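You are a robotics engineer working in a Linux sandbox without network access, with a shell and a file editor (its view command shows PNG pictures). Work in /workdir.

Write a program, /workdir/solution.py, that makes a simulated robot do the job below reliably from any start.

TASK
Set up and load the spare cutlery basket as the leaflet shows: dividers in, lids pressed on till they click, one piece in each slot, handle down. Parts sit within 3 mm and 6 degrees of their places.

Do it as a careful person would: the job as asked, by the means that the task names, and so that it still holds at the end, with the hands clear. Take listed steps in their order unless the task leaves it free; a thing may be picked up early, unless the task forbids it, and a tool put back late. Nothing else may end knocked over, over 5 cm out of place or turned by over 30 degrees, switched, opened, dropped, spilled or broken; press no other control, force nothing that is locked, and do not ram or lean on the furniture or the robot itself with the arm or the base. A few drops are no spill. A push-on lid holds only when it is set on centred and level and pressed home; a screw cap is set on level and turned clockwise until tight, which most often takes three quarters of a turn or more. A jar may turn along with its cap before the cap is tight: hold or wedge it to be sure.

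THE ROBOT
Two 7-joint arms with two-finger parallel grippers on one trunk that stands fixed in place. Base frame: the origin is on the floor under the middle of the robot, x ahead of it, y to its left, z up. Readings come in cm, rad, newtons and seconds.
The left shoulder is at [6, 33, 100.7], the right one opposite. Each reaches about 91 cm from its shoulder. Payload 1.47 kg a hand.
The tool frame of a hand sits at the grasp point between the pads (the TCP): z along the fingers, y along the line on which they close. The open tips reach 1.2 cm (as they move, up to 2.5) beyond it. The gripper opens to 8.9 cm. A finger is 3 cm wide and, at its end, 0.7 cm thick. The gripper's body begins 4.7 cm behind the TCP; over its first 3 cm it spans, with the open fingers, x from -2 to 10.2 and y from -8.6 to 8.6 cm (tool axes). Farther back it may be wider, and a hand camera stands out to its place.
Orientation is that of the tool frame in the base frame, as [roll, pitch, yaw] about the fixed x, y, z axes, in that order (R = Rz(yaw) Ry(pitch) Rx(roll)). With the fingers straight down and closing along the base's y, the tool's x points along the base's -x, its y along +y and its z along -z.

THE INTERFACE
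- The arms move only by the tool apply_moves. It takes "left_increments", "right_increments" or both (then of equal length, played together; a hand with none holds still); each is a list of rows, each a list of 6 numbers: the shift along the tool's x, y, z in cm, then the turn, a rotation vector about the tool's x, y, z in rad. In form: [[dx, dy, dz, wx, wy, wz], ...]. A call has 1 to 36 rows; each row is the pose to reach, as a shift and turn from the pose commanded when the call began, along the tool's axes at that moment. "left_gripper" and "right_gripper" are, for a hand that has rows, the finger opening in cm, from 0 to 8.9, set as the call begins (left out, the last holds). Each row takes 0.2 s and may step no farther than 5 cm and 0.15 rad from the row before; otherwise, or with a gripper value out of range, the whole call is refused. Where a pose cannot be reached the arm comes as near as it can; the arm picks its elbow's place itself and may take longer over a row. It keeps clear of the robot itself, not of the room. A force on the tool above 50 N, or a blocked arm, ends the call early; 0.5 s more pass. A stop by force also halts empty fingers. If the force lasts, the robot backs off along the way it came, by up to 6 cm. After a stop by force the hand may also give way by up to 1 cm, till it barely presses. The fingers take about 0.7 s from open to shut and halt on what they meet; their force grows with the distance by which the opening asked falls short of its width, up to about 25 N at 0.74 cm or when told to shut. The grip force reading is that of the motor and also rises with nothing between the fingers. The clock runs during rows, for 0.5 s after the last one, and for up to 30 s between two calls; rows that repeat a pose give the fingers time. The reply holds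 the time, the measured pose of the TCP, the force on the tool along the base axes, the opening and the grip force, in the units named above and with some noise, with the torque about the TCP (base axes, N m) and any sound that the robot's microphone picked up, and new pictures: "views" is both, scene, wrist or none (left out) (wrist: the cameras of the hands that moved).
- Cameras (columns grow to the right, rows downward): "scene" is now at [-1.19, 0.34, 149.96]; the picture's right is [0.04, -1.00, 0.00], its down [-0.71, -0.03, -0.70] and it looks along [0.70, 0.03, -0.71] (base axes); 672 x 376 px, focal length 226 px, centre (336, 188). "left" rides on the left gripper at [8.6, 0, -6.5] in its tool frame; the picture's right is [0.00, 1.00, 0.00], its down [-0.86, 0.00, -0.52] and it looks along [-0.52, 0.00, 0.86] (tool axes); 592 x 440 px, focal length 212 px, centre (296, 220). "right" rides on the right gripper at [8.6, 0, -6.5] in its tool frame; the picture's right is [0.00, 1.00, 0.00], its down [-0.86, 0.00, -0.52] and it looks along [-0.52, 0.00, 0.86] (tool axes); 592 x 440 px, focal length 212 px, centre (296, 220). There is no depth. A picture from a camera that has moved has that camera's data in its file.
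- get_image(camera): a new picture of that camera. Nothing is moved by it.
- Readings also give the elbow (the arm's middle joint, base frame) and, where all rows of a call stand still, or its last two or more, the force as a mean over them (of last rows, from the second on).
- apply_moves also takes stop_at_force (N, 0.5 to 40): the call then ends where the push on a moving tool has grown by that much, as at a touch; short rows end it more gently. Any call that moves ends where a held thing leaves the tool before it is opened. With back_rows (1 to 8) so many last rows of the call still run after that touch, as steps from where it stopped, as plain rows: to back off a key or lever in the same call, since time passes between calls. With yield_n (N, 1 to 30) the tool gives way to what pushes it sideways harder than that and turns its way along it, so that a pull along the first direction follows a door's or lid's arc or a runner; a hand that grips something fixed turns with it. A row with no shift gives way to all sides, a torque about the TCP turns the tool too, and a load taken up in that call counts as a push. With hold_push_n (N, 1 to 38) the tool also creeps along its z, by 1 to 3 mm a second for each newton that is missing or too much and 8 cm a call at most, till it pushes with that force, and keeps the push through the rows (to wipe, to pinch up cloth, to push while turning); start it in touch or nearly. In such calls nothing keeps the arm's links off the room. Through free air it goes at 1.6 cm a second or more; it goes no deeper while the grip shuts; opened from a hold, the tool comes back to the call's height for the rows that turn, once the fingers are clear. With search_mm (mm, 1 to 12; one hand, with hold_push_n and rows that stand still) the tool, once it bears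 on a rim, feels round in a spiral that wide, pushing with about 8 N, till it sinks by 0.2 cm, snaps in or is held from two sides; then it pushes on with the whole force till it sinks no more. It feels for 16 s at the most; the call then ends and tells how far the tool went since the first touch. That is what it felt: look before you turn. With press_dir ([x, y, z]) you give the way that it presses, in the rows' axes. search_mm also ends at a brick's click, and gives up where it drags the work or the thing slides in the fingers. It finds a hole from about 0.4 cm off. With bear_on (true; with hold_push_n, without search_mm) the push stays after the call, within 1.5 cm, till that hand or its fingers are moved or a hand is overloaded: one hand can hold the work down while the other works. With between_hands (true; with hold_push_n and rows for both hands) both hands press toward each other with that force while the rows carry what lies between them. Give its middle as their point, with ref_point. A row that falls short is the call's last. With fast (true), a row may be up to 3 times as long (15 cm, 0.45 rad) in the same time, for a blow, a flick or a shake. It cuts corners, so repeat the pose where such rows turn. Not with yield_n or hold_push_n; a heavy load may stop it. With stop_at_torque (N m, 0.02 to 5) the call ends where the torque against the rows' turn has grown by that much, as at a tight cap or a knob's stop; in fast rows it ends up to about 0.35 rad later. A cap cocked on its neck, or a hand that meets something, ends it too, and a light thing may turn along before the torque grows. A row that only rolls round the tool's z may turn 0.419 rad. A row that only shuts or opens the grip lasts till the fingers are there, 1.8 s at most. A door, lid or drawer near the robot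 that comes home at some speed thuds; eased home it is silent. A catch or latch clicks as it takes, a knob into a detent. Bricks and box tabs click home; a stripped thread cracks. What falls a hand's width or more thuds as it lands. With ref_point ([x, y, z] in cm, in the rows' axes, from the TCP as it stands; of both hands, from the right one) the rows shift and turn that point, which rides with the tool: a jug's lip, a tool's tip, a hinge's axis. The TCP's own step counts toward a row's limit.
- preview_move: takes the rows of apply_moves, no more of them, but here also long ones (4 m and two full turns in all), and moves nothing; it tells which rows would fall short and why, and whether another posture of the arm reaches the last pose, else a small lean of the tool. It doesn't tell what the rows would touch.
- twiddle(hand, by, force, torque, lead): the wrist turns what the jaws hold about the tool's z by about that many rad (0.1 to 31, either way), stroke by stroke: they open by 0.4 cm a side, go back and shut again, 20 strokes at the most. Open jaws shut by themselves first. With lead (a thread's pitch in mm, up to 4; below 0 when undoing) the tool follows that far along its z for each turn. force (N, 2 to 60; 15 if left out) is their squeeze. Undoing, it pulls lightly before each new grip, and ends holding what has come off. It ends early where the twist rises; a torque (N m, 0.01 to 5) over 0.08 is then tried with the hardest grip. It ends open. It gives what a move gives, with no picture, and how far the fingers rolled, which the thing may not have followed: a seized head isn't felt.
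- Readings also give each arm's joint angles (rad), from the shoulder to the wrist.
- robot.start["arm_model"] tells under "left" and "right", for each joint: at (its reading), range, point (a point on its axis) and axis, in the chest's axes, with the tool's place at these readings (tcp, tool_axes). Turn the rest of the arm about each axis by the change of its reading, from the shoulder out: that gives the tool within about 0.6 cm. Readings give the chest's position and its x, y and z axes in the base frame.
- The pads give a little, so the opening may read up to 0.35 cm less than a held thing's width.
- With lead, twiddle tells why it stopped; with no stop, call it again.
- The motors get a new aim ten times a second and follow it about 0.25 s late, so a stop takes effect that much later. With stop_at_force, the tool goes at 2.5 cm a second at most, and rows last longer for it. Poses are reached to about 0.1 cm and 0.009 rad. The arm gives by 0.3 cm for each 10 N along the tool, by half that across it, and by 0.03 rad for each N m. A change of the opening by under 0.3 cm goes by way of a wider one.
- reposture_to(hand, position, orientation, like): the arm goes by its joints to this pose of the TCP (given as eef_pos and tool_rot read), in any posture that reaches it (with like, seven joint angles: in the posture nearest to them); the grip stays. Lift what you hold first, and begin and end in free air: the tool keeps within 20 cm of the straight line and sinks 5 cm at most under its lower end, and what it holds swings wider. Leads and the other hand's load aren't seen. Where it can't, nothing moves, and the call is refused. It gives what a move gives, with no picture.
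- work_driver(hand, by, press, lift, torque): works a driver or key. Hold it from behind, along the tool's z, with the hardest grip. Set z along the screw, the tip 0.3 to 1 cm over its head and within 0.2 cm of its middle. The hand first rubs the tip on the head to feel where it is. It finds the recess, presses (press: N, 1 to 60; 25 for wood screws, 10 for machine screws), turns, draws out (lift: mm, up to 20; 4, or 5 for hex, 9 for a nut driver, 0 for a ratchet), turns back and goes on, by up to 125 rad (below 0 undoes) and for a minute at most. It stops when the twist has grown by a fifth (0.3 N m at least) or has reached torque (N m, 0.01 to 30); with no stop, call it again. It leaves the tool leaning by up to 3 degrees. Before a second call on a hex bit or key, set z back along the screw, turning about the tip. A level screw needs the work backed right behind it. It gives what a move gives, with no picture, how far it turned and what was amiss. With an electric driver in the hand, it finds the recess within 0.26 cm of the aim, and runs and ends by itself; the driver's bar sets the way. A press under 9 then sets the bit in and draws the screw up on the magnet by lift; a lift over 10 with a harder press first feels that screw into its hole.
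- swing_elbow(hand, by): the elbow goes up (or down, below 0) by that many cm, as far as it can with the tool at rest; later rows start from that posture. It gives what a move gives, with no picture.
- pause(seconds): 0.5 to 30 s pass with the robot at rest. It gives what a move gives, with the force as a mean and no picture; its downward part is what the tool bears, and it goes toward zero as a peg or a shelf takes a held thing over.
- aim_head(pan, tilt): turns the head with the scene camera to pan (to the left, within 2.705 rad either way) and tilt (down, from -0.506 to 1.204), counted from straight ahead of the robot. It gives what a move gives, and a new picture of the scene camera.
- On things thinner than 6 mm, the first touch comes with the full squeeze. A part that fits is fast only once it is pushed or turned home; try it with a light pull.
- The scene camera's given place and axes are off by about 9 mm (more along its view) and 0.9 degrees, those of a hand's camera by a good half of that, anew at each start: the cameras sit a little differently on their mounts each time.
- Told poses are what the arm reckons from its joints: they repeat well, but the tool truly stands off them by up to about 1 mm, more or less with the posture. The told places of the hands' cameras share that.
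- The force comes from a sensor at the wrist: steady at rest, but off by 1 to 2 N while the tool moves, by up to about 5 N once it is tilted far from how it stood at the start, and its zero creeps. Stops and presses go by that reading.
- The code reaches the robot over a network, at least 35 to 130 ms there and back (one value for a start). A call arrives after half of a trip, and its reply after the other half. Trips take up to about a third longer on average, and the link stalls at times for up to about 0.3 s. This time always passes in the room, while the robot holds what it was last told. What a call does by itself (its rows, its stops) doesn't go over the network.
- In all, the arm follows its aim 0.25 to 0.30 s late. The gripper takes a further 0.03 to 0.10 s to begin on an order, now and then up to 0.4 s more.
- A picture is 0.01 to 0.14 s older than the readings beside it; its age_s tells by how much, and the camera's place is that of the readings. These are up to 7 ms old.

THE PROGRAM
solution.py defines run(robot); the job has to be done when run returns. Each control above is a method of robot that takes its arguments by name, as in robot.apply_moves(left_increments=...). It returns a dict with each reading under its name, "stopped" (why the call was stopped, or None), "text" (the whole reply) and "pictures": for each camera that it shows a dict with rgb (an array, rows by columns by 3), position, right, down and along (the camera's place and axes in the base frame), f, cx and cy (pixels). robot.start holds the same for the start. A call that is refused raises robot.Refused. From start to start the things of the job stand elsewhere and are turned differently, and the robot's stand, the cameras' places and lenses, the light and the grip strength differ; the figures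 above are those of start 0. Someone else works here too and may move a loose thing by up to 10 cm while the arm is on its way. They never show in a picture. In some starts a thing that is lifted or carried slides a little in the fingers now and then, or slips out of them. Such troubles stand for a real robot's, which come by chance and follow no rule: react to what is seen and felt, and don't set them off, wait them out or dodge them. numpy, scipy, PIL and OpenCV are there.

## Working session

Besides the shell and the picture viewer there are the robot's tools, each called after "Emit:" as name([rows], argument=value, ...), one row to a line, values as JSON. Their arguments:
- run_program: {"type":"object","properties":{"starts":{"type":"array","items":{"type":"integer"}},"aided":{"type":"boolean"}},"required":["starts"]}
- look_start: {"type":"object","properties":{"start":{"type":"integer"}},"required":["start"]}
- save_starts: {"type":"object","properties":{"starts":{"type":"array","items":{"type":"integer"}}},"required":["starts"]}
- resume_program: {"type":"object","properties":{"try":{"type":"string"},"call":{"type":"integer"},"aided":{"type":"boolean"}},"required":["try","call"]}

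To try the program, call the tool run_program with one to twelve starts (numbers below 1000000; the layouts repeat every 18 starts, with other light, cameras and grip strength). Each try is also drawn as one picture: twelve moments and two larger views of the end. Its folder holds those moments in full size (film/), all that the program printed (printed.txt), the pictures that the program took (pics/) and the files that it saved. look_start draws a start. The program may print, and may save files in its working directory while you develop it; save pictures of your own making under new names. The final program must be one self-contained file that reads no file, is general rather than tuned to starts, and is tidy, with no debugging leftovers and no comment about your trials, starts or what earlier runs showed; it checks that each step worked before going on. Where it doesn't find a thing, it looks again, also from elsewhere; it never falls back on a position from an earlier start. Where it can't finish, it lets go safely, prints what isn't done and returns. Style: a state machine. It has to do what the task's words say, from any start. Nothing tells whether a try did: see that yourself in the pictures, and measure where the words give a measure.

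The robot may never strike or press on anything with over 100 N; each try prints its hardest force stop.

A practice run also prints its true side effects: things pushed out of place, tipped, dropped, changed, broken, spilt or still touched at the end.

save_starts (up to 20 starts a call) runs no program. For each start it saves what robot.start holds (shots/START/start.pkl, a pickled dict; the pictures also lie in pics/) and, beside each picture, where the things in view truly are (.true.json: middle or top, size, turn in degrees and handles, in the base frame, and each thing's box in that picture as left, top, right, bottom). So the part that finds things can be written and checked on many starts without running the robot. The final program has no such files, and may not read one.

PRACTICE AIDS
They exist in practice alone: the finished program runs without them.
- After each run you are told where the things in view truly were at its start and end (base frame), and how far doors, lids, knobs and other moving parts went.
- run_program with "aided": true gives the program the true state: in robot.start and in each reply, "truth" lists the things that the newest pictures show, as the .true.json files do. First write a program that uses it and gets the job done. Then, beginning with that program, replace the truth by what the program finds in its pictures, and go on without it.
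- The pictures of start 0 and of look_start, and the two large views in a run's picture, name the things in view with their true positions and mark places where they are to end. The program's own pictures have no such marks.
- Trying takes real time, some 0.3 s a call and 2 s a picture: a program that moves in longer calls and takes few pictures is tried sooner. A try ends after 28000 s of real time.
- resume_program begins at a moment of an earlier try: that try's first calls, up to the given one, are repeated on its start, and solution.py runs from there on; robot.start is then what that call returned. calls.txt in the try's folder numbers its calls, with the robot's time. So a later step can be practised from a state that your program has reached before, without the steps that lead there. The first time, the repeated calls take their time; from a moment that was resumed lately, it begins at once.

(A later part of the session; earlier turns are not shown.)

```bash
cd /workdir && ls && ls dev src && wc -l src/* && cat src/a_head.py src/b_model.py
```

```text
dev
pics
runs
shots
solution.py
src
src_015
start0
tmp
dev:
ba.py
base0.py
bench.py
build.py
ed.py
edge0.py
edge1.py
fake.py
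fallen.py
hooks.py
kin.py
lib.py
meas.py
meshlib.py
mont.py
pm.py
restore.py
slips.py
spy.py
sum.py
t1.py
t10.py
t2.py
t3.py
t4.py
t5.py
t6.py
t7.py
t8.py
t9.py
tl.py
vm.py
x_spoons.py

src:
a_head.py
b_model.py
c_vision.py
d_arm.py
e_bench.py
f_job.py
   139 src/a_head.py
   339 src/b_model.py
   470 src/c_vision.py
   310 src/d_arm.py
   251 src/e_bench.py
   502 src/f_job.py
  2011 total
"""Set up and load the spare cutlery basket: dividers, lids, then the cutlery bay by bay.

Lengths are in cm.  A pose is a 4 x 4 matrix, in the base frame unless its name says otherwise.
"""
from collections import namedtuple
from contextlib import suppress
from enum import Enum, auto
from functools import lru_cache
from itertools import product

import cv2
import numpy as np
from scipy.optimize import least_squares
from scipy.spatial.transform import Rotation


# ---------------------------------------------------------------- poses and boxes

Box = namedtuple("Box", "pose half")


def pose_of(place, axes):
    pose = np.eye(4)
    pose[:3, :3], pose[:3, 3] = axes, place
    return pose


def shift(x=0.0, y=0.0, z=0.0):
    return pose_of((x, y, z), np.eye(3))


def turn(axis, degrees):
    return pose_of((0, 0, 0), Rotation.from_euler(axis, degrees, degrees=True).as_matrix())


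def nudge(step):
    """The pose for a shift and a rotation vector (six numbers)."""
    return pose_of(step[:3], Rotation.from_rotvec(step[3:6]).as_matrix())


def nudges(steps):
    poses = np.tile(np.eye(4), (len(steps), 1, 1))
    poses[:, :3, :3], poses[:, :3, 3] = Rotation.from_rotvec(steps[:, 3:]).as_matrix(), steps[:, :3]
    return poses


def inverse(pose):
    return pose_of(-pose[:3, 3] @ pose[:3, :3], pose[:3, :3].T)


def step_between(first, second):
    """Shift and rotation vector from one pose to another, along the axes of the first."""
    change = inverse(first) @ second
    return np.r_[change[:3, 3], Rotation.from_matrix(change[:3, :3]).as_rotvec()]


def apart(first, second):
    """Distance and angle (degrees) between two poses."""
    step = step_between(first, second)
    return np.linalg.norm(step[:3]), np.degrees(np.linalg.norm(step[3:]))


def placed(pose, points):
    return np.asarray(points, float) @ pose[:3, :3].T + pose[:3, 3]


def placed_by_each(poses, points):
    return points @ poses[:, :3, :3].transpose(0, 2, 1) + poses[:, None, :3, 3]


def raised(pose, height):
    return shift(z=height) @ pose


def backed(tool, distance):
    """A tool's pose drawn back, as nearly upward as it can go without moving along its closing line."""
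    closing = tool[:3, 1]
    return shift(*distance * unit((0, 0, 1) - closing[2] * closing)) @ tool


def heading(pose):
    return np.degrees(np.arctan2(pose[1, 0], pose[0, 0]))


def levelled(pose, z):
    """The same place and heading, level at the height z."""
    return shift(*pose[:2, 3], z) @ turn("z", heading(pose))


def face_up(pose):
    """The turn about its length that brings a part's z upward."""
    return turn("x", 180 if pose[2, 2] < 0 else 0)


def unit(vectors):
    return vectors / (np.linalg.norm(vectors, axis=-1, keepdims=True) + 1e-9)


def box(xs, ys, zs):
    spans = np.array([xs, ys, zs], float)
    return Box(shift(*spans.mean(1)), np.abs(spans[:, 1] - spans[:, 0]) / 2)


def boxes_at(pose, boxes, margin=0.0):
    return [Box(pose @ one.pose, one.half + margin) for one in boxes]


def hidden(eye, points, boxes):
    """Which points have a box between them and the eye."""
    covered = np.zeros(len(points), bool)
    for one in boxes:
        start = placed(inverse(one.pose), eye)
        ray = (points - eye) @ one.pose[:3, :3] + 1e-9
        ends = np.array([(-one.half - start) / ray, (one.half - start) / ray])
        enter, leave = ends.min(0).max(1), ends.max(0).min(1)
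        covered |= (0 < enter) & (enter < leave) & (enter < 0.99)
    return covered


def clearance(points, boxes):
    """The least distance from any point to any box, negative inside."""
    least = 99.0
    for one in boxes:
        out = np.abs(placed(inverse(one.pose), points)) - one.half
        gaps = np.linalg.norm(np.maximum(out, 0), axis=1) + np.minimum(out.max(1), 0)
        least = min(least, gaps.min())
    return least


def skin(boxes, spacing=0.8):
    """Points spread over the faces of some boxes."""
    points = []
    for one in boxes:
        ticks = [np.linspace(-half, half, int(2 * half / spacing) + 2) for half in one.half]
        grid = np.stack(np.meshgrid(*ticks), -1).reshape(-1, 3)
        points.append(placed(one.pose, grid[np.isclose(np.abs(grid), one.half).any(1)]))
    return np.vstack(points)


# ---------------------------------------------------------------- the parts and the hand

MAT_Z = 74.8

# Points on the edges of a part, each with the edge's direction, the way out of the part and the
# depth of the side wall below it.
Edges = namedtuple("Edges", "points along out wall")


def joined(parts):
    return Edges(*(np.concatenate(column) for column in zip(*parts)))


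def edge(start, end, out, count, wall=0.0):
    start, end = np.array(start, float), np.array(end, float)
    points = start + (np.arange(count)[:, None] + 0.5) / count * (end - start)
    return Edges(points, np.tile(unit(end - start), (count, 1)),
                 np.tile(np.array(out, float), (count, 1)), np.full(count, wall))


def rectangle(x, half_x, half_y, z, counts, wall, hole=False):
    """The edges of a level face or hole, short of its corners."""
    way, long_x, long_y = -1 if hole else 1, half_x - 0.12, half_y - 0.12
    sides = []
    for side in (1, -1):
        at_x, at_y = x + side * half_x, side * half_y
        sides.append(edge((x - long_x, at_y, z), (x + long_x, at_y, z), (0, way * side, 0), counts[0], wall))
        sides.append(edge((at_x, -long_y, z), (at_x, long_y, z), (way * side, 0, 0), counts[1], wall))
    return joined(sides)


def outline(solid, eye, rounding):
    """The silhouette of a box with rounded edges, without an end whose face is turned to the eye."""
    core, sides = solid.half - rounding, []
    for axis in range(3):
        across = [other for other in range(3) if other != axis]
        for signs in ((1, 1), (1, -1), (-1, 1), (-1, -1)):
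            corner = np.zeros(3)
            corner[across] = signs
            middle, along = solid.pose[:3, 3] + corner * core, np.eye(3)[axis]
            out = unit(np.cross(along, middle - eye))
            out = out if out @ corner > 0 else -out
            if (out * corner)[across].min() >= 0 and corner[0] * unit(eye - middle)[0] < 0.28:
                middle, half = middle + rounding * out, along * (core[axis] - 0.08)
                sides.append(edge(middle - half, middle + half, out, 24 if core[axis] > 2 else 9))
    return joined(sides)


def within(x, y, half_x, half_y):
    return (np.abs(x) <= half_x) & (np.abs(y) <= half_y)


def finger_tip(opening):
    """How far the fingers end beyond the TCP; they swing on links."""
    return np.sqrt(5.5 ** 2 - (opening / 2 - 0.9) ** 2) - 3.0


def hand_boxes(opening):
    """Body, camera, fingers and links, in the tool frame."""
    tip, gap = finger_tip(opening), opening / 2
    knuckle_y, knuckle_z = 5.1 + 1.05 * gap - 0.06 * gap ** 2, -4.0 - 0.3 * gap - 0.075 * gap ** 2
    boxes = [box((-2.3, 2.7), (-5.1, 5.1), (-17, -4.8)), box((-5.5, -2.3), (-1.8, 1.8), (-12.3, -8)),
             box((7.2, 10.6), (-2.2, 2.2), (-10, -6.6)), box((2.7, 7.2), (-0.8, 0.8), (-12.5, -9))]
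    for side in (1, -1):
        boxes += [box((-1.5, 1.5), (side * gap, side * (gap + 0.7)), (tip - 1.2, tip)),
                  box((-1.5, 1.5), (side * gap, side * (gap + 1.4)), (tip - 4.9, tip - 1.2)),
                  box((-1.3, 1.3), (side * gap, side * (gap + 2.9)), (tip - 7.2, tip - 4.9)),
                  box((-0.7, 0.7), (side * (gap + 2), side * knuckle_y), (knuckle_z - 2, knuckle_z + 0.65))]
    return boxes


@lru_cache(None)
def hand_skin(opening):
    """Points on the hand, closest together on the fingers."""
    boxes = hand_boxes(opening)
    return np.vstack([skin(boxes, 0.9), skin([one for one in boxes if one.pose[2, 3] > -2.5], 0.35)])


def tool_over(x, z, lean, depth=2.45):
    """A tool pose whose axis runs down through (x, 0, z), depth beyond the TCP.

    The fingers close along y and point toward +x by lean degrees; the camera is on the +x side.
    """
    return shift(x, 0, z) @ turn("y", -lean) @ turn("x", 180) @ shift(z=-depth)


def corner_drop(lean):
    """How far a leaning finger's lower corner lies below the middle of its tip."""
    return 1.5 * abs(np.sin(np.radians(lean)))


class Grip(namedtuple("Grip", "tool dislike width opening slack last", defaults=(0.0, 0.0, 0.4, True))):
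    """A way to hold a part.

    It has the tool's pose in the part's frame, how much less it is liked, the part's width there, how wide
    the fingers open, how far short they may stop, and whether the part can be put in its place so held.
    """

    @property
    def sink(self):
        """How much farther the finger tips reach once they have shut."""
        return max(finger_tip(self.width) - finger_tip(self.opening), 0.0)


# Each kind of part below tells its colour (tint), its solid boxes and those of its holder, the edges to
# look for from an eye, the turns (flips) that leave it the same, the grips that suit it where it lies,
# the last grips for putting it in, and its poses when it is laid on the mat or offered to the other hand.
# A grey part's pattern is 1 on its pale top face, which lies at the height top, and -1 on what is darker
# beside it.


class Basket:
    """Its frame lies under its middle, with x away from the robot and y toward its handle."""

    name, tint = "basket", "grey"
    floor, top = 0.4, 7.9
    bays, grooves = (9.0, 3.0, -3.0, -9.0), (6.0, 0.0, -6.0)
    body = [box((-6.55, 6.55), (-12.47, 12.47), (0, top)), box((-3.1, 3.1), (12.47, 14.9), (6.0, 7.4))]

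    def __init__(self):
        self.boxes = [box((side * 5.75, side * 6.25), (y - 0.6, y + 0.6), (self.top, self.top + 0.7))
                      for side in (1, -1) for y in self.bays]
        ledge, end = self.top, self.top - 0.23
        self.rim = joined([one for side in (1, -1) for one in (
            edge((side * 6.55, -12.2, ledge), (side * 6.55, 12.2, ledge), (side, 0, 0), 60, 0.5),
            edge((side * 5.17, -11.7, ledge), (side * 5.17, 11.7, ledge), (-side, 0, 0), 50, 7.0),
            edge((-4.9, side * 12.47, end), (4.9, side * 12.47, end), (0, side, 0), 30, 0.8),
            edge((-4.9, side * 11.97, end), (4.9, side * 11.97, end), (0, -side, 0), 20, 7.0))])

    def edges(self, eye):
        return self.rim

    def pattern(self, x, y):
        rim = within(x, y, 6.4, 12.3) & ~within(x, y, 5.3, 11.8)
        return 1.0 * rim - (within(x, y, 7.9, 13.6) & ~within(x, y, 6.8, 12.7))


class Divider:
    """Its frame lies under its middle, with x along it.  Its top has a broad band without holes."""

    name, tint, flips = "divider", "grey", (0, 180)
    top = 7.3
    boxes = [box((-5.1, 5.1), (-0.2, 0.2), (0, top))]
    holder = [box((end * 3.0, end * 5.2), (side * 0.25, side * 0.7), (0, 1.5)) for end in (1, -1) for side in (1, -1)]
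    holes = np.array([(x, 0, z) for x in np.arange(-4.4, 4.5, 0.8).clip(-4.3, 4.3) for z in np.arange(1.1, 5.7, 0.9)])
    rim = joined([edge((-4.5, 0, top), (4.5, 0, top), (0, 0, 1), 9), edge((-4.5, 0, 0), (4.5, 0, 0), (0, 0, -1), 9),
                  edge((5.1, 0, 1), (5.1, 0, top), (1, 0, 0), 9), edge((-5.1, 0, 1), (-5.1, 0, top), (-1, 0, 0), 9)])
    upside_down = shift(z=2 * holes[:, 2].mean()) @ turn("x", 180)
    lying = [turn("z", way) @ shift(z=z) @ turn("x", side * roll) @ shift(z=-3.65)
             for way in (0, 180) for side in (1, -1) for roll, z in ((90, 0.2), (65, 1.7), (115, 1.7))]

    def edges(self, eye):
        return rectangle(0, 5.1, 0.2, self.top, (24, 8), self.top)

    def pattern(self, x, y):
        return 1.0 * within(x, y, 5.0, 0.14) - (within(x, y, 6.2, 0.75) & ~within(x, y, 5.3, 0.35))

    def by_top(self, x, lean, depth, dislike):
        return Grip(tool_over(x, self.top - depth, lean), dislike, 0.4, 2.4, last=-3 < x < 2)

    def by_edges(self, pose, x, way, give, depth):
        """From above, across the top and the bottom edge; the hand rolls by up to give degrees less than the plate."""
        face = shift(x, 0, self.top / 2) @ turn("x", -90 if pose[2, 1] > 0 else 90) @ turn("z", way)
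        roll = np.degrees(np.arcsin(np.clip((pose @ face)[2, 1], -1, 1)))
        spared = np.clip(roll, -give, give)
        tool = face @ turn("x", -spared) @ tool_over(0, 0, 0, finger_tip(self.top))
        overlap = self.top / 2 * abs(np.sin(np.radians(spared)))
        lowest = placed(pose @ tool, hand_skin(self.top))[:, 2].min()
        depth = min(depth, (lowest - floor_under(self, pose)) / max(-(pose @ tool)[2, 2], 0.1) - overlap)
        dislike = 1.2 - depth + 0.01 * give if abs(roll) < 40 and depth > 0 else np.inf
        return Grip(tool @ shift(z=depth + overlap), dislike, 7.15, 8.7, max(depth, 0.4), False)

    def grips(self, pose):
        """By the upper edge; less deep or nearer an end if something leans there; across the edges if it lies."""
        pinches = self.last_grips() + [self.by_top(x, lean, depth, 1.0 + 0.15 * abs(x) + 0.7 * (2.3 - depth))
                                       for x, lean in ((0, 15), (0, 0), (2.5, 15), (-2.5, 15), (4.2, 0), (-4.2, 15))
                                       for depth in (2, 1.3)]
        if pose[2, 2] < 0:
            pinches = [grip._replace(tool=shift(z=self.top) @ turn("x", 180) @ grip.tool, last=False)
                       for grip in pinches]
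        return pinches + [self.by_edges(pose, *choice)
                          for choice in product((3.5, -3.5, 4.3, -4.3), (0, 180), (0, 25), (1.0, 0.4))]

    def last_grips(self):
        return [self.by_top(0.0, 15, 2.3, 0.0), self.by_top(-1.0, 28, 2.3, 0.4), self.by_top(1.0, 0, 2.3, 0.6)]

    def offers(self, side, held):
        return [shift(0, y, z) @ turn("z", way) @ turn("x", -roll * side) @ shift(z=-self.top / 2)
                for y, z, way, roll in product((-8, 0, 8), (13, 17), (-25, 0, 25), (35, 55, 90))]


class Lid:
    """Its frame lies under its middle, with x along it; a block stands at each end."""

    name, tint, flips = "lid", "grey", (0, 180)
    top, slots = 0.8, (3.25, 0.0, -3.25)
    boxes = [box((-5.25, 5.25), (-2.85, 2.85), (0, top)),
             box((5.25, 6.7), (-1.4, 1.4), (0, 2.2)), box((-6.7, -5.25), (-1.4, 1.4), (0, 2.2))]
    holder, lying = [], [turn("z", way) for way in (0, 60, -60)]

    def edges(self, eye):
        return joined([rectangle(0, 5.25, 2.85, self.top, (22, 16), self.top)]
                      + [rectangle(x, 0.575, 0.825, self.top, (4, 6), self.top, hole=True) for x in self.slots]
                      + [rectangle(x, 0.725, 1.4, 2.2, (3, 5), 2.2) for x in (5.97, -5.97)])

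    def pattern(self, x, y):
        from_slot = np.min([np.abs(x - slot) for slot in self.slots], 0)
        plate = within(x, y, 5.1, 2.65) & ~within(from_slot, y, 0.7, 0.95)
        beside = within(x, y, 5.0, 4.0) & (np.abs(y) > 3.4)
        return 1.0 * plate - (beside | within(from_slot, y, 0.45, 0.7))

    def grips(self, pose):
        return self.last_grips()

    def last_grips(self):
        return [Grip(tool_over(-6.5, z, lean), dislike, 2.8, 4.4)
                for z, lean, dislike in ((1.3, 20, 0.0), (1.25, 30, 0.4), (1.15, 0, 0.5))]


class Head:
    """The steel of a piece of cutlery, by the corners (x, y) of half its outline."""

    tint, boxes = "grey", []

    def __init__(self, corners):
        corners = np.c_[corners, np.zeros(len(corners))]
        self.length, self.width = corners[-1, 0], 2 * corners[:, 1].max()
        self.rim = joined([edge(start * mirror, end * mirror, np.cross((0, 0, 1), unit(end - start)) * mirror,
                                int(np.linalg.norm(end - start) / 0.25) + 1)
                           for start, end in zip(corners, corners[1:]) for mirror in ((1, 1, 1), (1, -1, 1))])

    def edges(self, eye):
        return self.rim


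def fork_head(neck, shoulder, tines, tip, half_width):
    return Head([(neck, 0.28), (shoulder, 0.3), (tines, half_width), (tip, half_width - 0.12)])


def spoon_head(neck, middle, half_length, half_width):
    angles = np.linspace(np.pi - np.arcsin(0.3 / half_width), 0, 14)
    return Head([(neck, 0.28), *zip(middle + half_length * np.cos(angles), half_width * np.sin(angles))])


class Piece:
    """A kind of cutlery.  Its frame lies at the handle's end, x toward the head, z out of the hollow.

    The head is gripped at head_at, and bulges below the handle by bulge.
    """

    width, half_thickness, on_rails, flips = 1.35, 0.45, 1.4, (0,)

    def __init__(self, name, tint, handle, head, head_at, bulge):
        self.name, self.tint, self.handle, self.head = name, tint, handle, head
        self.head_at, self.bulge = head_at, bulge
        self.length = length = head.length
        thick, half = self.half_thickness, head.width / 2
        tip = 0.65 * half if bulge else half
        self.boxes = [box((0, handle), (-self.width / 2, self.width / 2), (-thick, thick)),
                      box((handle, length - 1.0), (-half, half), (-thick - bulge, thick)),
                      box((length - 1.0, length), (-tip, tip), (-thick, thick))]
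        self.holder = [box((x - 0.3, x + 0.3), (-2.7, 2.7), (-self.on_rails, -thick)) for x in (1.3, handle + 0.7)]
        self.lying = [turn("z", way) @ shift(-length / 2, 0, thick) @ turn("x", roll)
                      for way in (90, -90) for roll in (0, 180)]

    def rivets(self, eye):
        z = 0.35 * np.sign(eye[2])
        return joined([edge((x + side, -0.08, z), (x + side, 0.08, z), (-np.sign(side), 0, 0), 5)
                       for x in (2.35, 7.18) for side in (0.16, -0.16)])

    def edges(self, eye):
        return outline(self.boxes[0], eye, 0.15)

    def grips(self, pose):
        """By the handle, with the camera toward the head or away from it, clear of the mat or of the rails.

        The width lies between the handle's width and its thickness, as the piece may be on its side.
        """
        deep, face = np.clip(MAT_Z + 0.15 - placed(pose, (4, 0, 0))[2], -0.95, -0.3), face_up(pose)
        holds = ((3.8, 0, 28, 0.0), (3.8, 0, 17, 0.3), (4.0, 180, 0, 0.3), (4.0, 180, -15, 0.6),
                 (2.0, 0, 28, 0.9), (5.5, 0, 28, 0.9), (5.5, 180, -15, 1.2))
        return [Grip(face @ shift(x) @ turn("z", way) @ tool_over(0, lowest + corner_drop(lean), lean), dislike + more,
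                     1.15, 2.8, max(-0.2 - lowest, 0.4), False)
                for lowest, more in ((deep, 0.0), (-0.3, 0.8)) for x, way, lean, dislike in holds]

    def last_grips(self):
        """Across the head, leaning so that the piece can be stood on its handle from above."""
        return [Grip(turn("z", 180) @ tool_over(-self.head_at, 0, lean, depth=1.0), dislike,
                     self.head.width, self.head.width + 1.2) for lean, dislike in ((55, 0.0), (50, 0.3), (46, 0.8))]

    def offers(self, side, held):
        """Level; or, if it is held from the back, with its head raised so that it can be taken from below."""
        if held.tool[2, 2] > 0:
            return [shift(0, y, 20) @ turn("z", way * side) @ turn("y", -pitch) @ turn("x", 180) @ shift(-9)
                    for y, way, pitch in product((-8, 0, 8), (60, 90), (30, 42))]
        return [shift(0, y, 7) @ turn("z", way * side) @ shift(-9) for y in range(-12, 13, 6) for way in (90, 108)]


def floor_under(kind, pose):
    """The height of what a part lies on: the mat, or the lower table beside it."""
    return min(MAT_Z, placed(pose, skin(kind.boxes[:1], 99))[:, 2].min())


BASKET, DIVIDER, LID = Basket(), Divider(), Lid()
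# How far the mouth of a slot lies above the basket's floor.
MOUTH = BASKET.top + LID.top - BASKET.floor


class Assembly:
    """The basket with the dividers and lids that are in it, as (kind, pose in its frame)."""

    tint = "grey"

    def __init__(self, parts):
        self.boxes, edges = list(BASKET.boxes), [BASKET.rim]
        for kind, pose in parts:
            own = kind.edges(None)
            self.boxes += boxes_at(pose, kind.boxes)
            edges.append(own._replace(points=placed(pose, own.points)))
        self.all = joined(edges)

    def edges(self, eye):
        return self.all


# One kind for each bay, from the basket's handle on.
PIECES = (Piece("dinner fork", "blue", 10.5, fork_head(11.2, 13.95, 15.2, 19.6, 1.26), 17.9, 0.0),
          Piece("soup spoon", "red", 10.5, spoon_head(11.2, 16.2, 2.8, 1.8), 16.3, 0.3),
          Piece("cake fork", "yellow", 9.6, fork_head(10.2, 10.9, 11.8, 15.2, 0.96), 14.0, 0.0),
          Piece("coffee spoon", "green", 9.6, spoon_head(10.2, 12.7, 2.1, 1.26), 12.7, 0.1))

# The leaflet's steps in their order; place is in the basket's frame.  Each bay is filled from the back.
Step = namedtuple("Step", "label kind place")
STEPS = ([Step(f"divider {index + 1}", DIVIDER, shift(0, y, BASKET.floor)) for index, y in enumerate(BASKET.grooves)]
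         + [Step(f"lid {index + 1}", LID, shift(0, y, BASKET.top)) for index, y in enumerate(BASKET.bays)]
         + [Step(f"{piece.name} {index + 1}", piece, shift(x, y, BASKET.floor) @ turn("y", -90))
            for piece, y in zip(PIECES, BASKET.bays) for index, x in enumerate(LID.slots)])
```

```bash
cd /workdir && cat src/c_vision.py
```

```text
# ---------------------------------------------------------------- seeing

# Weights of red, green and blue that bring a colour out against the brown mat and the wood.
TINTS = {"grey": (-0.5, 0, 1), "blue": (-0.5, 0, 0.5), "red": (0.45, -1, 0.55), "yellow": (-0.45, 1, -0.55),
         "green": (-0.45, 1, -0.55), "orange": (0.5, 0, -0.5)}
# The middle and half width of a colour's hues (degrees), and its least saturation.
HUES = {"blue": (224, 26, 0.30), "red": (-3, 15, 0.28), "yellow": (52, 16, 0.55), "green": (122, 44, 0.20)}

# The least likeness at which a divider's holes count as seen.
PLAIN_MESH = 0.36

# A part's pose, and the share of its edges in view that the picture bears out.
Fit = namedtuple("Fit", "pose share")


class View:
    """A picture of a hand camera, with the camera's and the tool's pose."""

    def __init__(self, picture, tool, opening, correction):
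        axes = np.array([picture["right"], picture["down"], picture["along"]], float).T
        self.told = pose_of(picture["position"], Rotation.from_matrix(axes).as_matrix())
        self.camera, self.tool = self.told @ correction, tool
        self.focal, self.centre = picture["f"], np.array([picture["cx"], picture["cy"]]) - 0.5
        rgb = np.asarray(picture["rgb"], np.float32)
        self.rgb = cv2.GaussianBlur(rgb, (0, 0), 0.7)
        self.sharp = cv2.cvtColor(self.rgb, cv2.COLOR_RGB2YCrCb)
        self.hand = boxes_at(tool, [one for one in hand_boxes(opening) if one.pose[0, 3] < 2], 0.15)

    def project(self, points, camera=None):
        local = placed(inverse(self.camera if camera is None else camera), points)
        return local[..., :2] / np.maximum(local[..., 2:], 0.01) * self.focal + self.centre

    def on_level(self, pixels, z):
        """Where the rays through some pixels meet the level z."""
        rays = np.c_[(pixels - self.centre) / self.focal, np.ones(len(pixels))] @ self.camera[:3, :3].T
        return self.camera[:3, 3] + rays * (z - self.camera[2, 3]) / np.minimum(rays[:, 2:], -1e-3)

    def shows(self, points, boxes=(), camera=None):
        """Which points are in the picture, with neither the hand nor these boxes before them."""
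        camera = self.camera if camera is None else camera
        pixels = self.project(points, camera)
        inside = (pixels > 3).all(1) & (pixels < np.array(self.rgb.shape[1::-1]) - 4).all(1)
        return inside & ~hidden(camera[:3, 3], points, self.hand + list(boxes))

    def tint(self, name):
        return self.rgb @ np.array(TINTS[name], np.float32)

    def tint_at(self, name, points):
        return sample(self.tint(name), self.project(points)[None])[0]

    def coloured(self, name):
        """The pixels that have a handle's colour."""
        middle, width, least = HUES[name]
        red, green, blue = cv2.split(self.rgb)
        hue = np.degrees(np.arctan2(3 ** 0.5 * (green - blue), 2 * red - green - blue))
        saturation = np.ptp(self.rgb, axis=2) / (self.rgb.max(2) + 10)
        amount = self.tint(name) * ((np.abs((hue - middle + 180) % 360 - 180) < width) & (saturation > least))
        return amount > np.maximum(0.35 * cv2.dilate(amount, np.ones((9, 9))), 11)


def sample(image, pixels):
    pixels = pixels.astype(np.float32)
    return cv2.remap(image, pixels[..., 0], pixels[..., 1], cv2.INTER_CUBIC, borderMode=cv2.BORDER_REPLICATE)


def drops_across(image, pixels, normals, reach):
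    """Offsets along each normal, in quarter pixels, and by how much the image falls there."""
    offsets = np.arange(-reach - 0.5, reach + 0.51, 0.25)
    line = pixels[:, None] + offsets[:, None] * normals[:, None]
    sideways = (normals[:, ::-1] * (0.7, -0.7))[:, None]
    profile = (sample(image, line - sideways) + sample(image, line) + sample(image, line + sideways)) / 3
    return offsets[2:-2], profile[:, :-4] - profile[:, 4:]


def lock_on(image, pixels, normals, reach):
    """Offsets along the normals for the shift, turn and scale that best lay the edges on the image."""
    offsets, drops = drops_across(image, pixels, normals, 2 * reach)
    drops = np.clip(cv2.GaussianBlur(drops, (0, 0), sigmaX=3, sigmaY=0.01), -4, 12)
    arms = pixels - pixels.mean(0)
    arms /= np.sqrt((arms ** 2).sum(1).mean())
    effects = np.c_[normals, (arms[:, ::-1] * (1, -1) * normals).sum(1), (arms * normals).sum(1)]
    best, size = np.zeros(4), reach
    for count in (2 * int(reach / 1.5) + 1, 7):
        wide, narrow = np.linspace(-size, size, count), np.linspace(-size, size, 7) * (0.4 if size > 2 else 1)
        tries = best + np.stack(np.meshgrid(wide, wide, narrow, narrow), -1).reshape(-1, 4)
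        columns = np.clip(np.rint((tries @ effects.T - offsets[0]) * 4).astype(int), 0, len(offsets) - 1)
        scores = drops[np.arange(len(pixels)), columns].mean(1) - 0.02 * np.linalg.norm(tries, axis=1)
        best, size = tries[scores.argmax()], 1.5
    return effects @ best


def match_edges(view, camera, pose, kind, screens, reach):
    """Look for a part's edges in a picture: widely by its colour, or closely by sharp contrast.

    Gives the points found (part's frame), their pixels and normals, and how many were looked for.
    """
    edges = kind.edges(placed(inverse(pose), camera[:3, 3]))

    def seen(points):
        return view.project(placed(pose, points), camera)

    pixels = seen(edges.points)
    normals = unit(seen(edges.points + 0.01 * edges.along) - pixels)[:, ::-1] * (1, -1)
    normals *= np.sign(((seen(edges.points + 0.01 * edges.out) - pixels) * normals).sum(1))[:, None]
    beside = placed(pose, edges.points + 0.08 * edges.out + (0, 0, 0.03))
    own = boxes_at(pose, kind.boxes) if kind.tint == "grey" else []
    usable = view.shows(beside, list(screens) + own, camera)
    wall = ((seen(edges.points - edges.wall[:, None] * (0, 0, 1)) - pixels) * normals).sum(1)
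    if reach < 2:
        usable &= (wall < 0.4) | (wall > 2.5)
    points, pixels, normals = edges.points[usable], pixels[usable], normals[usable]
    if len(points) < 12:
        return points[:0], pixels[:0], normals[:0], len(edges.points)
    if reach < 2:
        offsets, drops = drops_across(view.sharp, pixels, normals, reach)
        strength, least = np.linalg.norm(drops, axis=2), 4.0
    else:
        tint = view.tint(kind.tint)
        pixels = pixels + normals * lock_on(tint, pixels, normals, reach)[:, None]
        offsets, strength = drops_across(tint, pixels, normals, 2.0)
        least = 2.5
    peak = strength[:, 1:-1].argmax(1) + 1
    before, top, after = (strength[np.arange(len(peak)), peak + step] for step in (-1, 0, 1))
    found = (top >= before) & (top >= after) & (top > least)
    offset = offsets[peak] + 0.125 * (before - after) / np.minimum(before - 2 * top + after, -1e-6)
    return points[found], (pixels + normals * offset[:, None])[found], normals[found], len(points)


def fit_edges(views, arrange, kind, spread, screens, reach, start=0.0):
    """Find the numbers for which a part's edges lie on those in the pictures.

    arrange(view, numbers) gives the camera's and the part's pose; spread is how far each number may
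    lie from zero.  Gives the numbers and, for each view, the share of the edge points that agree.
    """
    scaled = start / spread
    for radius in (reach, 3.0, 1.6, 1.3):
        matches = [match_edges(view, *arrange(view, scaled * spread), kind, screens, radius) for view in views]
        weight = 0.13 * np.sqrt(sum(len(match[0]) for match in matches) / len(views) + 1)

        def misses(values):
            gaps = []
            for view, (points, pixels, normals, _) in zip(views, matches):
                camera, pose = arrange(view, values * spread)
                gaps.append(((view.project(placed(pose, points), camera) - pixels) * normals).sum(1))
            return gaps

        def softened(values):
            gaps = np.concatenate(misses(values))
            return np.r_[gaps / (1 + (gaps / 0.4) ** 2) ** 0.25, weight * values]

        scaled = least_squares(softened, scaled, max_nfev=25).x
    shares = [(np.abs(gaps) < 0.9).sum() / match[3] for gaps, match in zip(misses(scaled), matches)]
    return scaled * spread, shares


def in_radians(spread):
    return np.r_[spread[:3], np.radians(spread[3:])]


def refine(views, pose, kind, spread, screens=(), reach=8.0, pivot=np.eye(4)):
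    """Fit a part's pose to some pictures; spread is in cm and degrees, along the pivot's axes in the part."""
    def arrange(view, numbers):
        return view.camera, pose @ pivot @ nudge(numbers) @ inverse(pivot)

    numbers, shares = fit_edges(views, arrange, kind, in_radians(spread), screens, reach)
    return Fit(arrange(views[0], numbers)[1], np.mean(shares))


def surest(fits):
    return max(fits, key=lambda fit: fit.share, default=Fit(None, 0.0))


def match_piece(views, pose, piece, pivot, spans, screens=(), head=True):
    """Try all slides and turns of a piece; gives the pose that best fits the colours.

    spans are the most that it may have gone along its length and out of its face, and tilted and veered
    round the pivot.
    """
    ticks = [size * np.arange(-round(span / size), round(span / size) + 1)
             for span, size in zip(spans, (0.15, 0.2, 1, 0.8))]
    steps = np.stack(np.meshgrid(*ticks), -1).reshape(-1, 4)
    moves = np.c_[steps[:, :2], np.radians(steps[:, 2:])] @ np.eye(6)[[0, 2, 4, 5]]
    poses = pose @ pivot @ nudges(moves) @ inverse(pivot)
    scores = -np.linalg.norm(steps * (1.0, 2.0, 0.15, 0.3), axis=1)
    for view in views:
        eye = placed(inverse(pose), view.camera[:3, 3])
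        handle = [(piece.tint, piece.edges(eye)), (piece.tint, piece.rivets(eye))]
        for tint, edges in handle + [("grey", piece.head.rim)] * head:
            usable = view.shows(placed(pose, edges.points), screens)
            if usable.any():
                image, points, out = view.tint(tint), edges.points[usable], 0.17 * edges.out[usable]
                inner, outer = (sample(image, view.project(placed_by_each(poses, side)))
                                for side in (points - out, points + out))
                scores += np.clip((inner - outer) / max(np.percentile(inner - outer, 99), 10), -0.3, 1).sum(1)
    return poses[scores.argmax()]


def lying_pose(view, pose, piece):
    """A piece's pose from close above; its size tells whether it lies on its rails, the mat or the table."""
    pose, middle = levelled(pose, pose[2, 3]), shift(piece.handle / 2)
    eye = placed(inverse(pose), view.camera[:3, 3])
    pose = match_piece([view], pose, piece, middle @ turn("x", -np.degrees(eye[1] / eye[2])), (1.4, 2.4, 0, 0))
    return refine([view], pose, piece, (0.1, 0.3, 0.05, 0.01, 0.01, 1), reach=4.0, pivot=middle).pose


def twist_of(view, pose, piece):
    """By how many degrees a piece is turned about its length, from the slant of its handle's end."""
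    xs, ys = np.arange(-0.45, 0.6, 0.02), np.linspace(-0.45, 0.45, 11)
    face = np.stack(np.meshgrid(xs, ys, [piece.half_thickness], indexing="ij"), -1)[:, :, 0]
    colour = sample(view.tint(piece.tint), view.project(placed(pose, face)))
    off, on = colour[:5].mean(0), colour[-8:].mean(0)
    lengths = 0.02 * np.clip(1.6 * (colour - off) / np.maximum(on - off, 1) - 0.3, 0, 1).sum(0)
    eye = placed(inverse(pose), view.camera[:3, 3])
    return np.degrees(np.polyfit(ys, lengths, 1)[0] * eye[2] / eye[0])


def likely_twist(readings):
    """The twist to go by: a small one is hard to tell, so little of it is believed."""
    mean = np.mean(readings or [0.0])
    return np.clip(mean ** 3 / (mean ** 2 + 20), -12, 12)


def shows_back(view, pose, piece):
    """Whether a hanging spoon shows its back: that mirrors the brown table near the neck, the hollow near the tip."""
    def brownness(way):
        xs = piece.head_at + way * (piece.length - piece.head_at) * np.linspace(0.3, 0.75, 8)
        points = list(product(xs, piece.head.width * np.linspace(-0.22, 0.22, 9), [0]))
        red, _, blue = np.maximum(sample(view.rgb, view.project(placed(pose, points))[None])[0].T, 0)
        return np.percentile(np.log((red + 8) / (blue + 8)), 85)

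    return piece.bulge > 0 and brownness(-1) > brownness(1) + 0.08


def calibrate(views, basket):
    """How a camera truly sits on its mount, and the basket's pose, from several views of the rim.

    In each posture the hand may also stand a little off its readings.  The camera's place along its
    view is the least sure, so the fit begins from several.
    """
    def arrange(view, numbers):
        astray = shift(*numbers[12:].reshape(-1, 3)[views.index(view)])
        return astray @ view.told @ nudge(numbers), basket @ nudge(numbers[6:])

    spread = np.r_[in_radians((0.7, 0.7, 1.2, 1, 1, 1)), in_radians((0.7, 0.7, 0.02, 0.01, 0.01, 1)),
                   np.full(3 * len(views), 0.07)]
    results = []
    for along in (0.0, -1.5, -3.0, 1.5):
        numbers, shares = along * np.eye(len(spread))[2], [0.0]
        for count in range(1, len(views) + 1):
            reach = 18.0 if count == 1 else 10.0
            numbers, shares = fit_edges(views[:count], arrange, BASKET, spread, (), reach, numbers)
        results.append((nudge(numbers), Fit(basket @ nudge(numbers[6:]), min(shares))))
    return max(results, key=lambda result: result[1].share)


def scan(view, kind, centre, size, headings):
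    """Where a grey part's pattern lies in a stretch of the table, as (likeness, pose), best first."""
    cell = 0.15 if kind is DIVIDER else 0.25
    xs, ys = (middle + np.arange(-half, half, cell) for middle, half in zip(centre, size))
    points = np.stack([*np.meshgrid(xs, ys, indexing="ij"), np.full((len(xs), len(ys)), MAT_Z + kind.top)], -1)
    coarse = points[::3, ::3]
    open_to_view = view.shows(coarse.reshape(-1, 3)).reshape(coarse.shape[:2]).astype(np.float32)
    mask = cv2.resize(open_to_view, points.shape[1::-1], interpolation=cv2.INTER_NEAREST)
    image = sample(view.tint("grey"), view.project(points)) * mask
    across, along = np.meshgrid(*[np.arange(-15, 15.01, cell)] * 2)
    best, best_heading = np.full(image.shape, -1.0), np.zeros(image.shape)

    def summed(picture, kernel):
        return cv2.filter2D(picture, -1, kernel, borderType=cv2.BORDER_CONSTANT)

    for degrees in headings:
        cos, sin = np.cos(np.radians(degrees)), np.sin(np.radians(degrees))
        signs = kind.pattern(cos * along + sin * across, cos * across - sin * along)
        border = int(min(np.argwhere(signs).min(), len(signs) - 1 - np.argwhere(signs).max()))
        signs = signs[border:len(signs) - border, border:len(signs) - border]
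        means, spreads, cover = [], 0.0, 1.0
        for kernel in ((signs > 0), (signs < 0)):
            kernel = (kernel / kernel.sum()).astype(np.float32)
            seen = np.maximum(summed(mask, kernel), 1e-3)
            means.append(summed(image, kernel) / seen)
            spreads = spreads + np.maximum(summed(image ** 2, kernel) / seen - means[-1] ** 2, 0)
            cover = np.minimum(cover, seen)
        contrast = means[0] - means[1]
        likeness = np.where(cover > 0.6, contrast / np.sqrt(contrast ** 2 + 2 * spreads + 100), -1)
        best_heading[likeness > best] = degrees
        best = np.maximum(best, likeness)
    peaks = np.argwhere((best > 0.4) & (best == cv2.dilate(best, np.ones((int(3 / cell) + 1,) * 2))))
    found = [(best[i, j], shift(xs[i], ys[j], MAT_Z) @ turn("z", best_heading[i, j])) for i, j in peaks]
    return sorted(found, key=lambda one: -one[0])


def guess_baskets(view, centre):
    """Rough poses that the basket may have, each with y toward the end that looks more orange."""
    handle = [(x, y, 6.9) for x in (-1.5, 0, 1.5) for y in np.arange(13.4, 15.3, 0.3)]
    return [max((pose, pose @ turn("z", 180)),
                key=lambda one: np.percentile(view.tint_at("orange", placed(one, handle)), 80))
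            for likeness, pose in scan(view, BASKET, centre, (30, 45), range(-88, 92, 4))[:3] if likeness > 0.5]


def find_handles(view, piece):
    """Rough poses of the pieces of one kind that lie on the table, by the colour of their handles."""
    z = MAT_Z + piece.on_rails
    count, labels = cv2.connectedComponents(view.coloured(piece.tint).astype(np.uint8))
    poses = []
    for label in 1 + np.flatnonzero(np.bincount(labels.ravel(), minlength=count)[1:] > 60):
        points = view.on_level(np.argwhere(labels == label)[:, ::-1].astype(float), z)[:, :2]
        along, across = np.linalg.eigh(np.cov(points.T))[1].T[::-1]
        (start, end), (left, right) = (np.percentile(points @ axis, (0.5, 99.5)) for axis in (along, across))
        if 0.8 < (end - start) / piece.handle < 1.2 and 0.7 < right - left < 2.6:
            middle = along * (start + end) / 2 + across * (left + right) / 2
            poses.append(shift(*middle, z) @ turn("z", np.degrees(np.arctan2(along[1], along[0])))
                         @ shift(-piece.handle / 2))
    return poses


def head_likeness(view, piece, pose, screens):
    """How much greyer the place of the head is than the table just beside it."""
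    def greyness(across):
        lengths = np.linspace(piece.handle + 0.4, piece.head_at, 16)
        points = placed(pose, [(x, side * across, 0) for x in lengths for side in (1, -1)])
        red, _, blue = sample(view.rgb, view.project(points)[None])[0].T
        return np.where(view.shows(points, screens), (blue - red) / (blue + red + 20), np.nan)

    gain = greyness(0.12) - greyness(piece.head.width / 2 + 0.5)
    return np.nanmedian(gain) if np.isfinite(gain).sum() > 8 else 0.04


def has_colour(view, kind, pose):
    """Whether the top face of a part at this pose has the part's colour."""
    if kind in PIECES:
        face = placed(pose, [(x, 0, kind.half_thickness) for x in (1, 3.5, 5, 6, 8.5)])
        return np.median(view.tint_at(kind.tint, face)) > 8
    face = placed(pose, [(x, 0, kind.top) for x in (-4.5, -2.2, -1.2, 1.2, 2.2, 4.5)])
    red, _, blue = np.median(sample(view.rgb, view.project(face)[None])[0], axis=0)
    return 0.85 * red - 6 < blue < 1.45 * red + 10


def stands_out(view, piece, pose):
    """Whether the top of a piece's handle is more colourful than the grey lid on either side of it."""
    def colourfulness(ys):
        face = placed(pose, [(piece.handle - x, y, piece.half_thickness) for x in (0, 0.3, 0.6) for y in ys])
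        rgb = sample(view.rgb, view.project(face)[None])[0]
        return np.percentile(np.ptp(rgb, axis=1) / (rgb.max(1) + 8) + view.tint_at(piece.tint, face) / 50, 60)

    return colourfulness((-0.3, 0, 0.3)) - colourfulness((-1.3, 1.3)) > 0.4


def find_parts(view, kind, centre, size, screens, expected=None):
    """The poses of the loose parts of one kind in a stretch of the table, the surest first.

    Only a close look, at a part that is expected there, tells its height and how it tilts.
    """
    hints, free = ([], 0.1) if expected is None else ([expected], 1.0)
    fits = []
    if kind in PIECES:
        for pose in find_handles(view, kind) + hints:
            fit = refine([view], pose, kind, (1, 1, 0.6 * free, 2 * free, 3 * free, 5), screens, 5.0,
                         shift(kind.handle / 2))
            both = (fit.pose, fit.pose @ shift(kind.handle) @ turn("z", 180))
            fits.append(Fit(max(both, key=lambda one: head_likeness(view, kind, one, screens)), fit.share))
    else:
        step, spread = (6, (1, 1, 0.5, 3, 3, 6)) if kind is LID else (3, (1, 1, 0.05, 0.1, 0.3, 3))
        guesses = scan(view, kind, centre, size, range(0, 180, step))[:12]
        for pose in [pose for likeness, pose in guesses if likeness > 0.75] + hints:
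            if clearance(placed(pose, [(0, 0, 1)]), screens) > 2.5:
                fits.append(refine([view], pose, kind, spread, screens, 4.0))
    poses, least = [], 0.3 if kind in PIECES else 0.85 if kind is DIVIDER and expected is None else 0.6
    for pose, share in sorted(fits, key=lambda fit: -fit.share):
        middle = placed(pose, [kind.boxes[0].pose[:3, 3]])
        taken = [one for other in poses for one in boxes_at(other, kind.boxes)]
        inside = (np.abs(middle[0, :2] - centre) < size).all()
        if share > least and inside and has_colour(view, kind, pose) and clearance(middle, screens + taken) > 0.5:
            poses.append(pose)
    return poses


def stray_grey(view, known, table):
    """A picture a third the size: 1 for grey that no known box explains, -1 for bare table, 0 if unsure."""
    rows, columns = np.mgrid[1:view.rgb.shape[0]:3, 1:view.rgb.shape[1]:3]
    points = view.on_level(np.c_[columns.ravel(), rows.ravel()], MAT_Z - 1)
    bare = within(*placed(inverse(table.pose), points).T[:2], *table.half[:2])
    bare[bare] = ~hidden(view.camera[:3, 3], points[bare], view.hand + boxes_at(np.eye(4), known, 0.25))
    red, _, blue = cv2.split(view.rgb[rows, columns])
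    bare = bare.reshape(rows.shape) & (red < 235)
    bare[[0, -1]] = bare[:, [0, -1]] = False
    blueness = np.log((blue + 8) / (red + 8))
    usual = np.percentile(blueness[bare], 35) if bare.any() else 0.0
    return (np.clip((blueness - usual - 0.27) / 0.1, -1, 1) * bare).astype(np.float32)


def stray_spots(views, known, table):
    """The places on the table with the most grey that no known box explains, the likeliest first."""
    xs, ys = (np.arange(-half, half, 0.5) for half in table.half[:2])
    points = placed(table.pose, np.stack([*np.meshgrid(xs, ys, indexing="ij"), np.ones((len(xs), len(ys)))], -1))
    grey = np.max([sample(stray_grey(view, known, table), (view.project(points) - 1) / 3) for view in views], 0)
    amount = cv2.GaussianBlur(cv2.erode(np.maximum(grey, 0), np.ones((2, 2))), (0, 0), 6)
    peaks = np.argwhere((amount > 0.02) & (amount == cv2.dilate(amount, np.ones((21, 21)))))
    return [points[i, j] for i, j in sorted(peaks, key=lambda peak: -amount[tuple(peak)])]


def anneal(score, guesses, spread, first_tries):
    """The pose near some guesses that scores best, by random tries in ever narrower circles."""
    random, poses = np.random.default_rng(0), np.array(guesses)
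    for size in np.geomspace(1, 0.04, 14):
        steps = random.normal(size=(first_tries if size == 1 else 1500, 6)) * in_radians(spread) * size
        poses = np.concatenate([poses, poses[random.integers(len(poses), size=len(steps))] @ nudges(steps)])
        poses = poses[np.argsort(-score(poses))[:int(150 * size)]]
    return poses[0]


def mesh_likeness(view, poses):
    """For each pose of a divider, how plainly its holes and its outline show: 0 if not at all, 1 at most."""
    def colours(points):
        return sample(view.sharp, view.project(placed_by_each(faces, points)))

    def differing(spot, others):
        usual = np.mean(others, axis=0)
        contrast = np.linalg.norm(spot - usual, axis=2)
        roughness = 1.5 * np.linalg.norm(others - usual, axis=3).mean(0)
        return np.maximum((contrast - roughness) / (contrast + roughness + 15), 0).mean(1)

    faces, normals, holes, rim = poses.copy(), poses[:, :3, 1], DIVIDER.holes, DIVIDER.rim
    facing = (unit(view.camera[:3, 3] - placed_by_each(poses, holes).mean(1)) * normals).sum(1)
    faces[:, :3, 3] += 0.2 * np.sign(facing)[:, None] * normals
    bars = [colours(holes + (x, 0, z)) for x, z in ((-0.38, 0), (0.38, 0), (0, -0.44), (0, 0.44))]
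    border = [colours(rim.points - depth * rim.out) for depth in (0.12, 0.4)]
    likeness = 0.6 * differing(colours(holes), bars) + 0.4 * differing(colours(rim.points + 0.25 * rim.out), border)
    return likeness * np.clip(4 * np.abs(facing) - 1, 0, 1)


def match_mesh(views, pose, pivot, spread):
    """Fit a divider, either way up, to pictures of its face; spread is along the axes of the pivot."""
    def likeness(poses):
        return np.array([mesh_likeness(view, poses) for view in views])

    def score(pivots):
        moved = np.linalg.norm(placed_by_each(pivots @ offset, corners) - placed(pose, corners), axis=2)
        return likeness(pivots @ offset).mean(0) - 0.02 * moved.mean(1)

    offset, corners = inverse(pivot) @ pose, DIVIDER.holes[[0, 5, -6, -1]]
    best = anneal(score, [pivot], spread, 10000) @ offset
    both = np.array([best, best @ DIVIDER.upside_down])
    return Fit(both[np.argmax(likeness(both).mean(0) + (0.02, 0))], likeness(both).max())


def find_fallen(views, kind, spot, known, table):
    """The pose of a divider or lid that lies or leans anyhow near a spot, or None."""
    def covering(poses):
        """How much stray grey the part's plate covers."""
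        points, scores = placed_by_each(poses, face), 0.0
        for view, image in zip(views, images):
            facing = np.abs((unit(view.camera[:3, 3] - poses[:, :3, 3]) * poses[:, :3, across]).sum(1))
            scores = scores + (facing + 0.1) * sample(image, (view.project(points) - 1) / 3).mean(1)
        return scores

    plate, most = kind.boxes[0], 90 if kind is DIVIDER else 45
    across, images = plate.half.argmin(), [stray_grey(view, known, table) for view in views]
    ticks = [[0.0] if axis == across else np.linspace(-0.93, 0.93, 9) * half for axis, half in enumerate(plate.half)]
    face = np.stack(np.meshgrid(*ticks), -1).reshape(-1, 3)
    tilts = [turn("z", way) @ turn("x", roll) for way in range(0, 180, 15) for roll in range(-most, most, 15)]
    guesses = [shift(*spot[:2], MAT_Z + 0.5 + np.abs(tilt[2, :3]) @ plate.half) @ tilt for tilt in tilts]
    middle = anneal(covering, guesses, (2, 1.5, 1.5, 12, 8, 12), 6000)
    pose = middle @ inverse(plate.pose)
    if kind is DIVIDER:
        pose, share = match_mesh(views, pose, middle, (0.4, 0.3, 0.4, 4, 3, 4))
    else:
        pose, share = refine(views, pose, kind, (0.5, 0.5, 0.5, 5, 5, 5), known, 6.0, plate.pose)
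    return pose if share > (PLAIN_MESH if kind is DIVIDER else 0.6) else None
```

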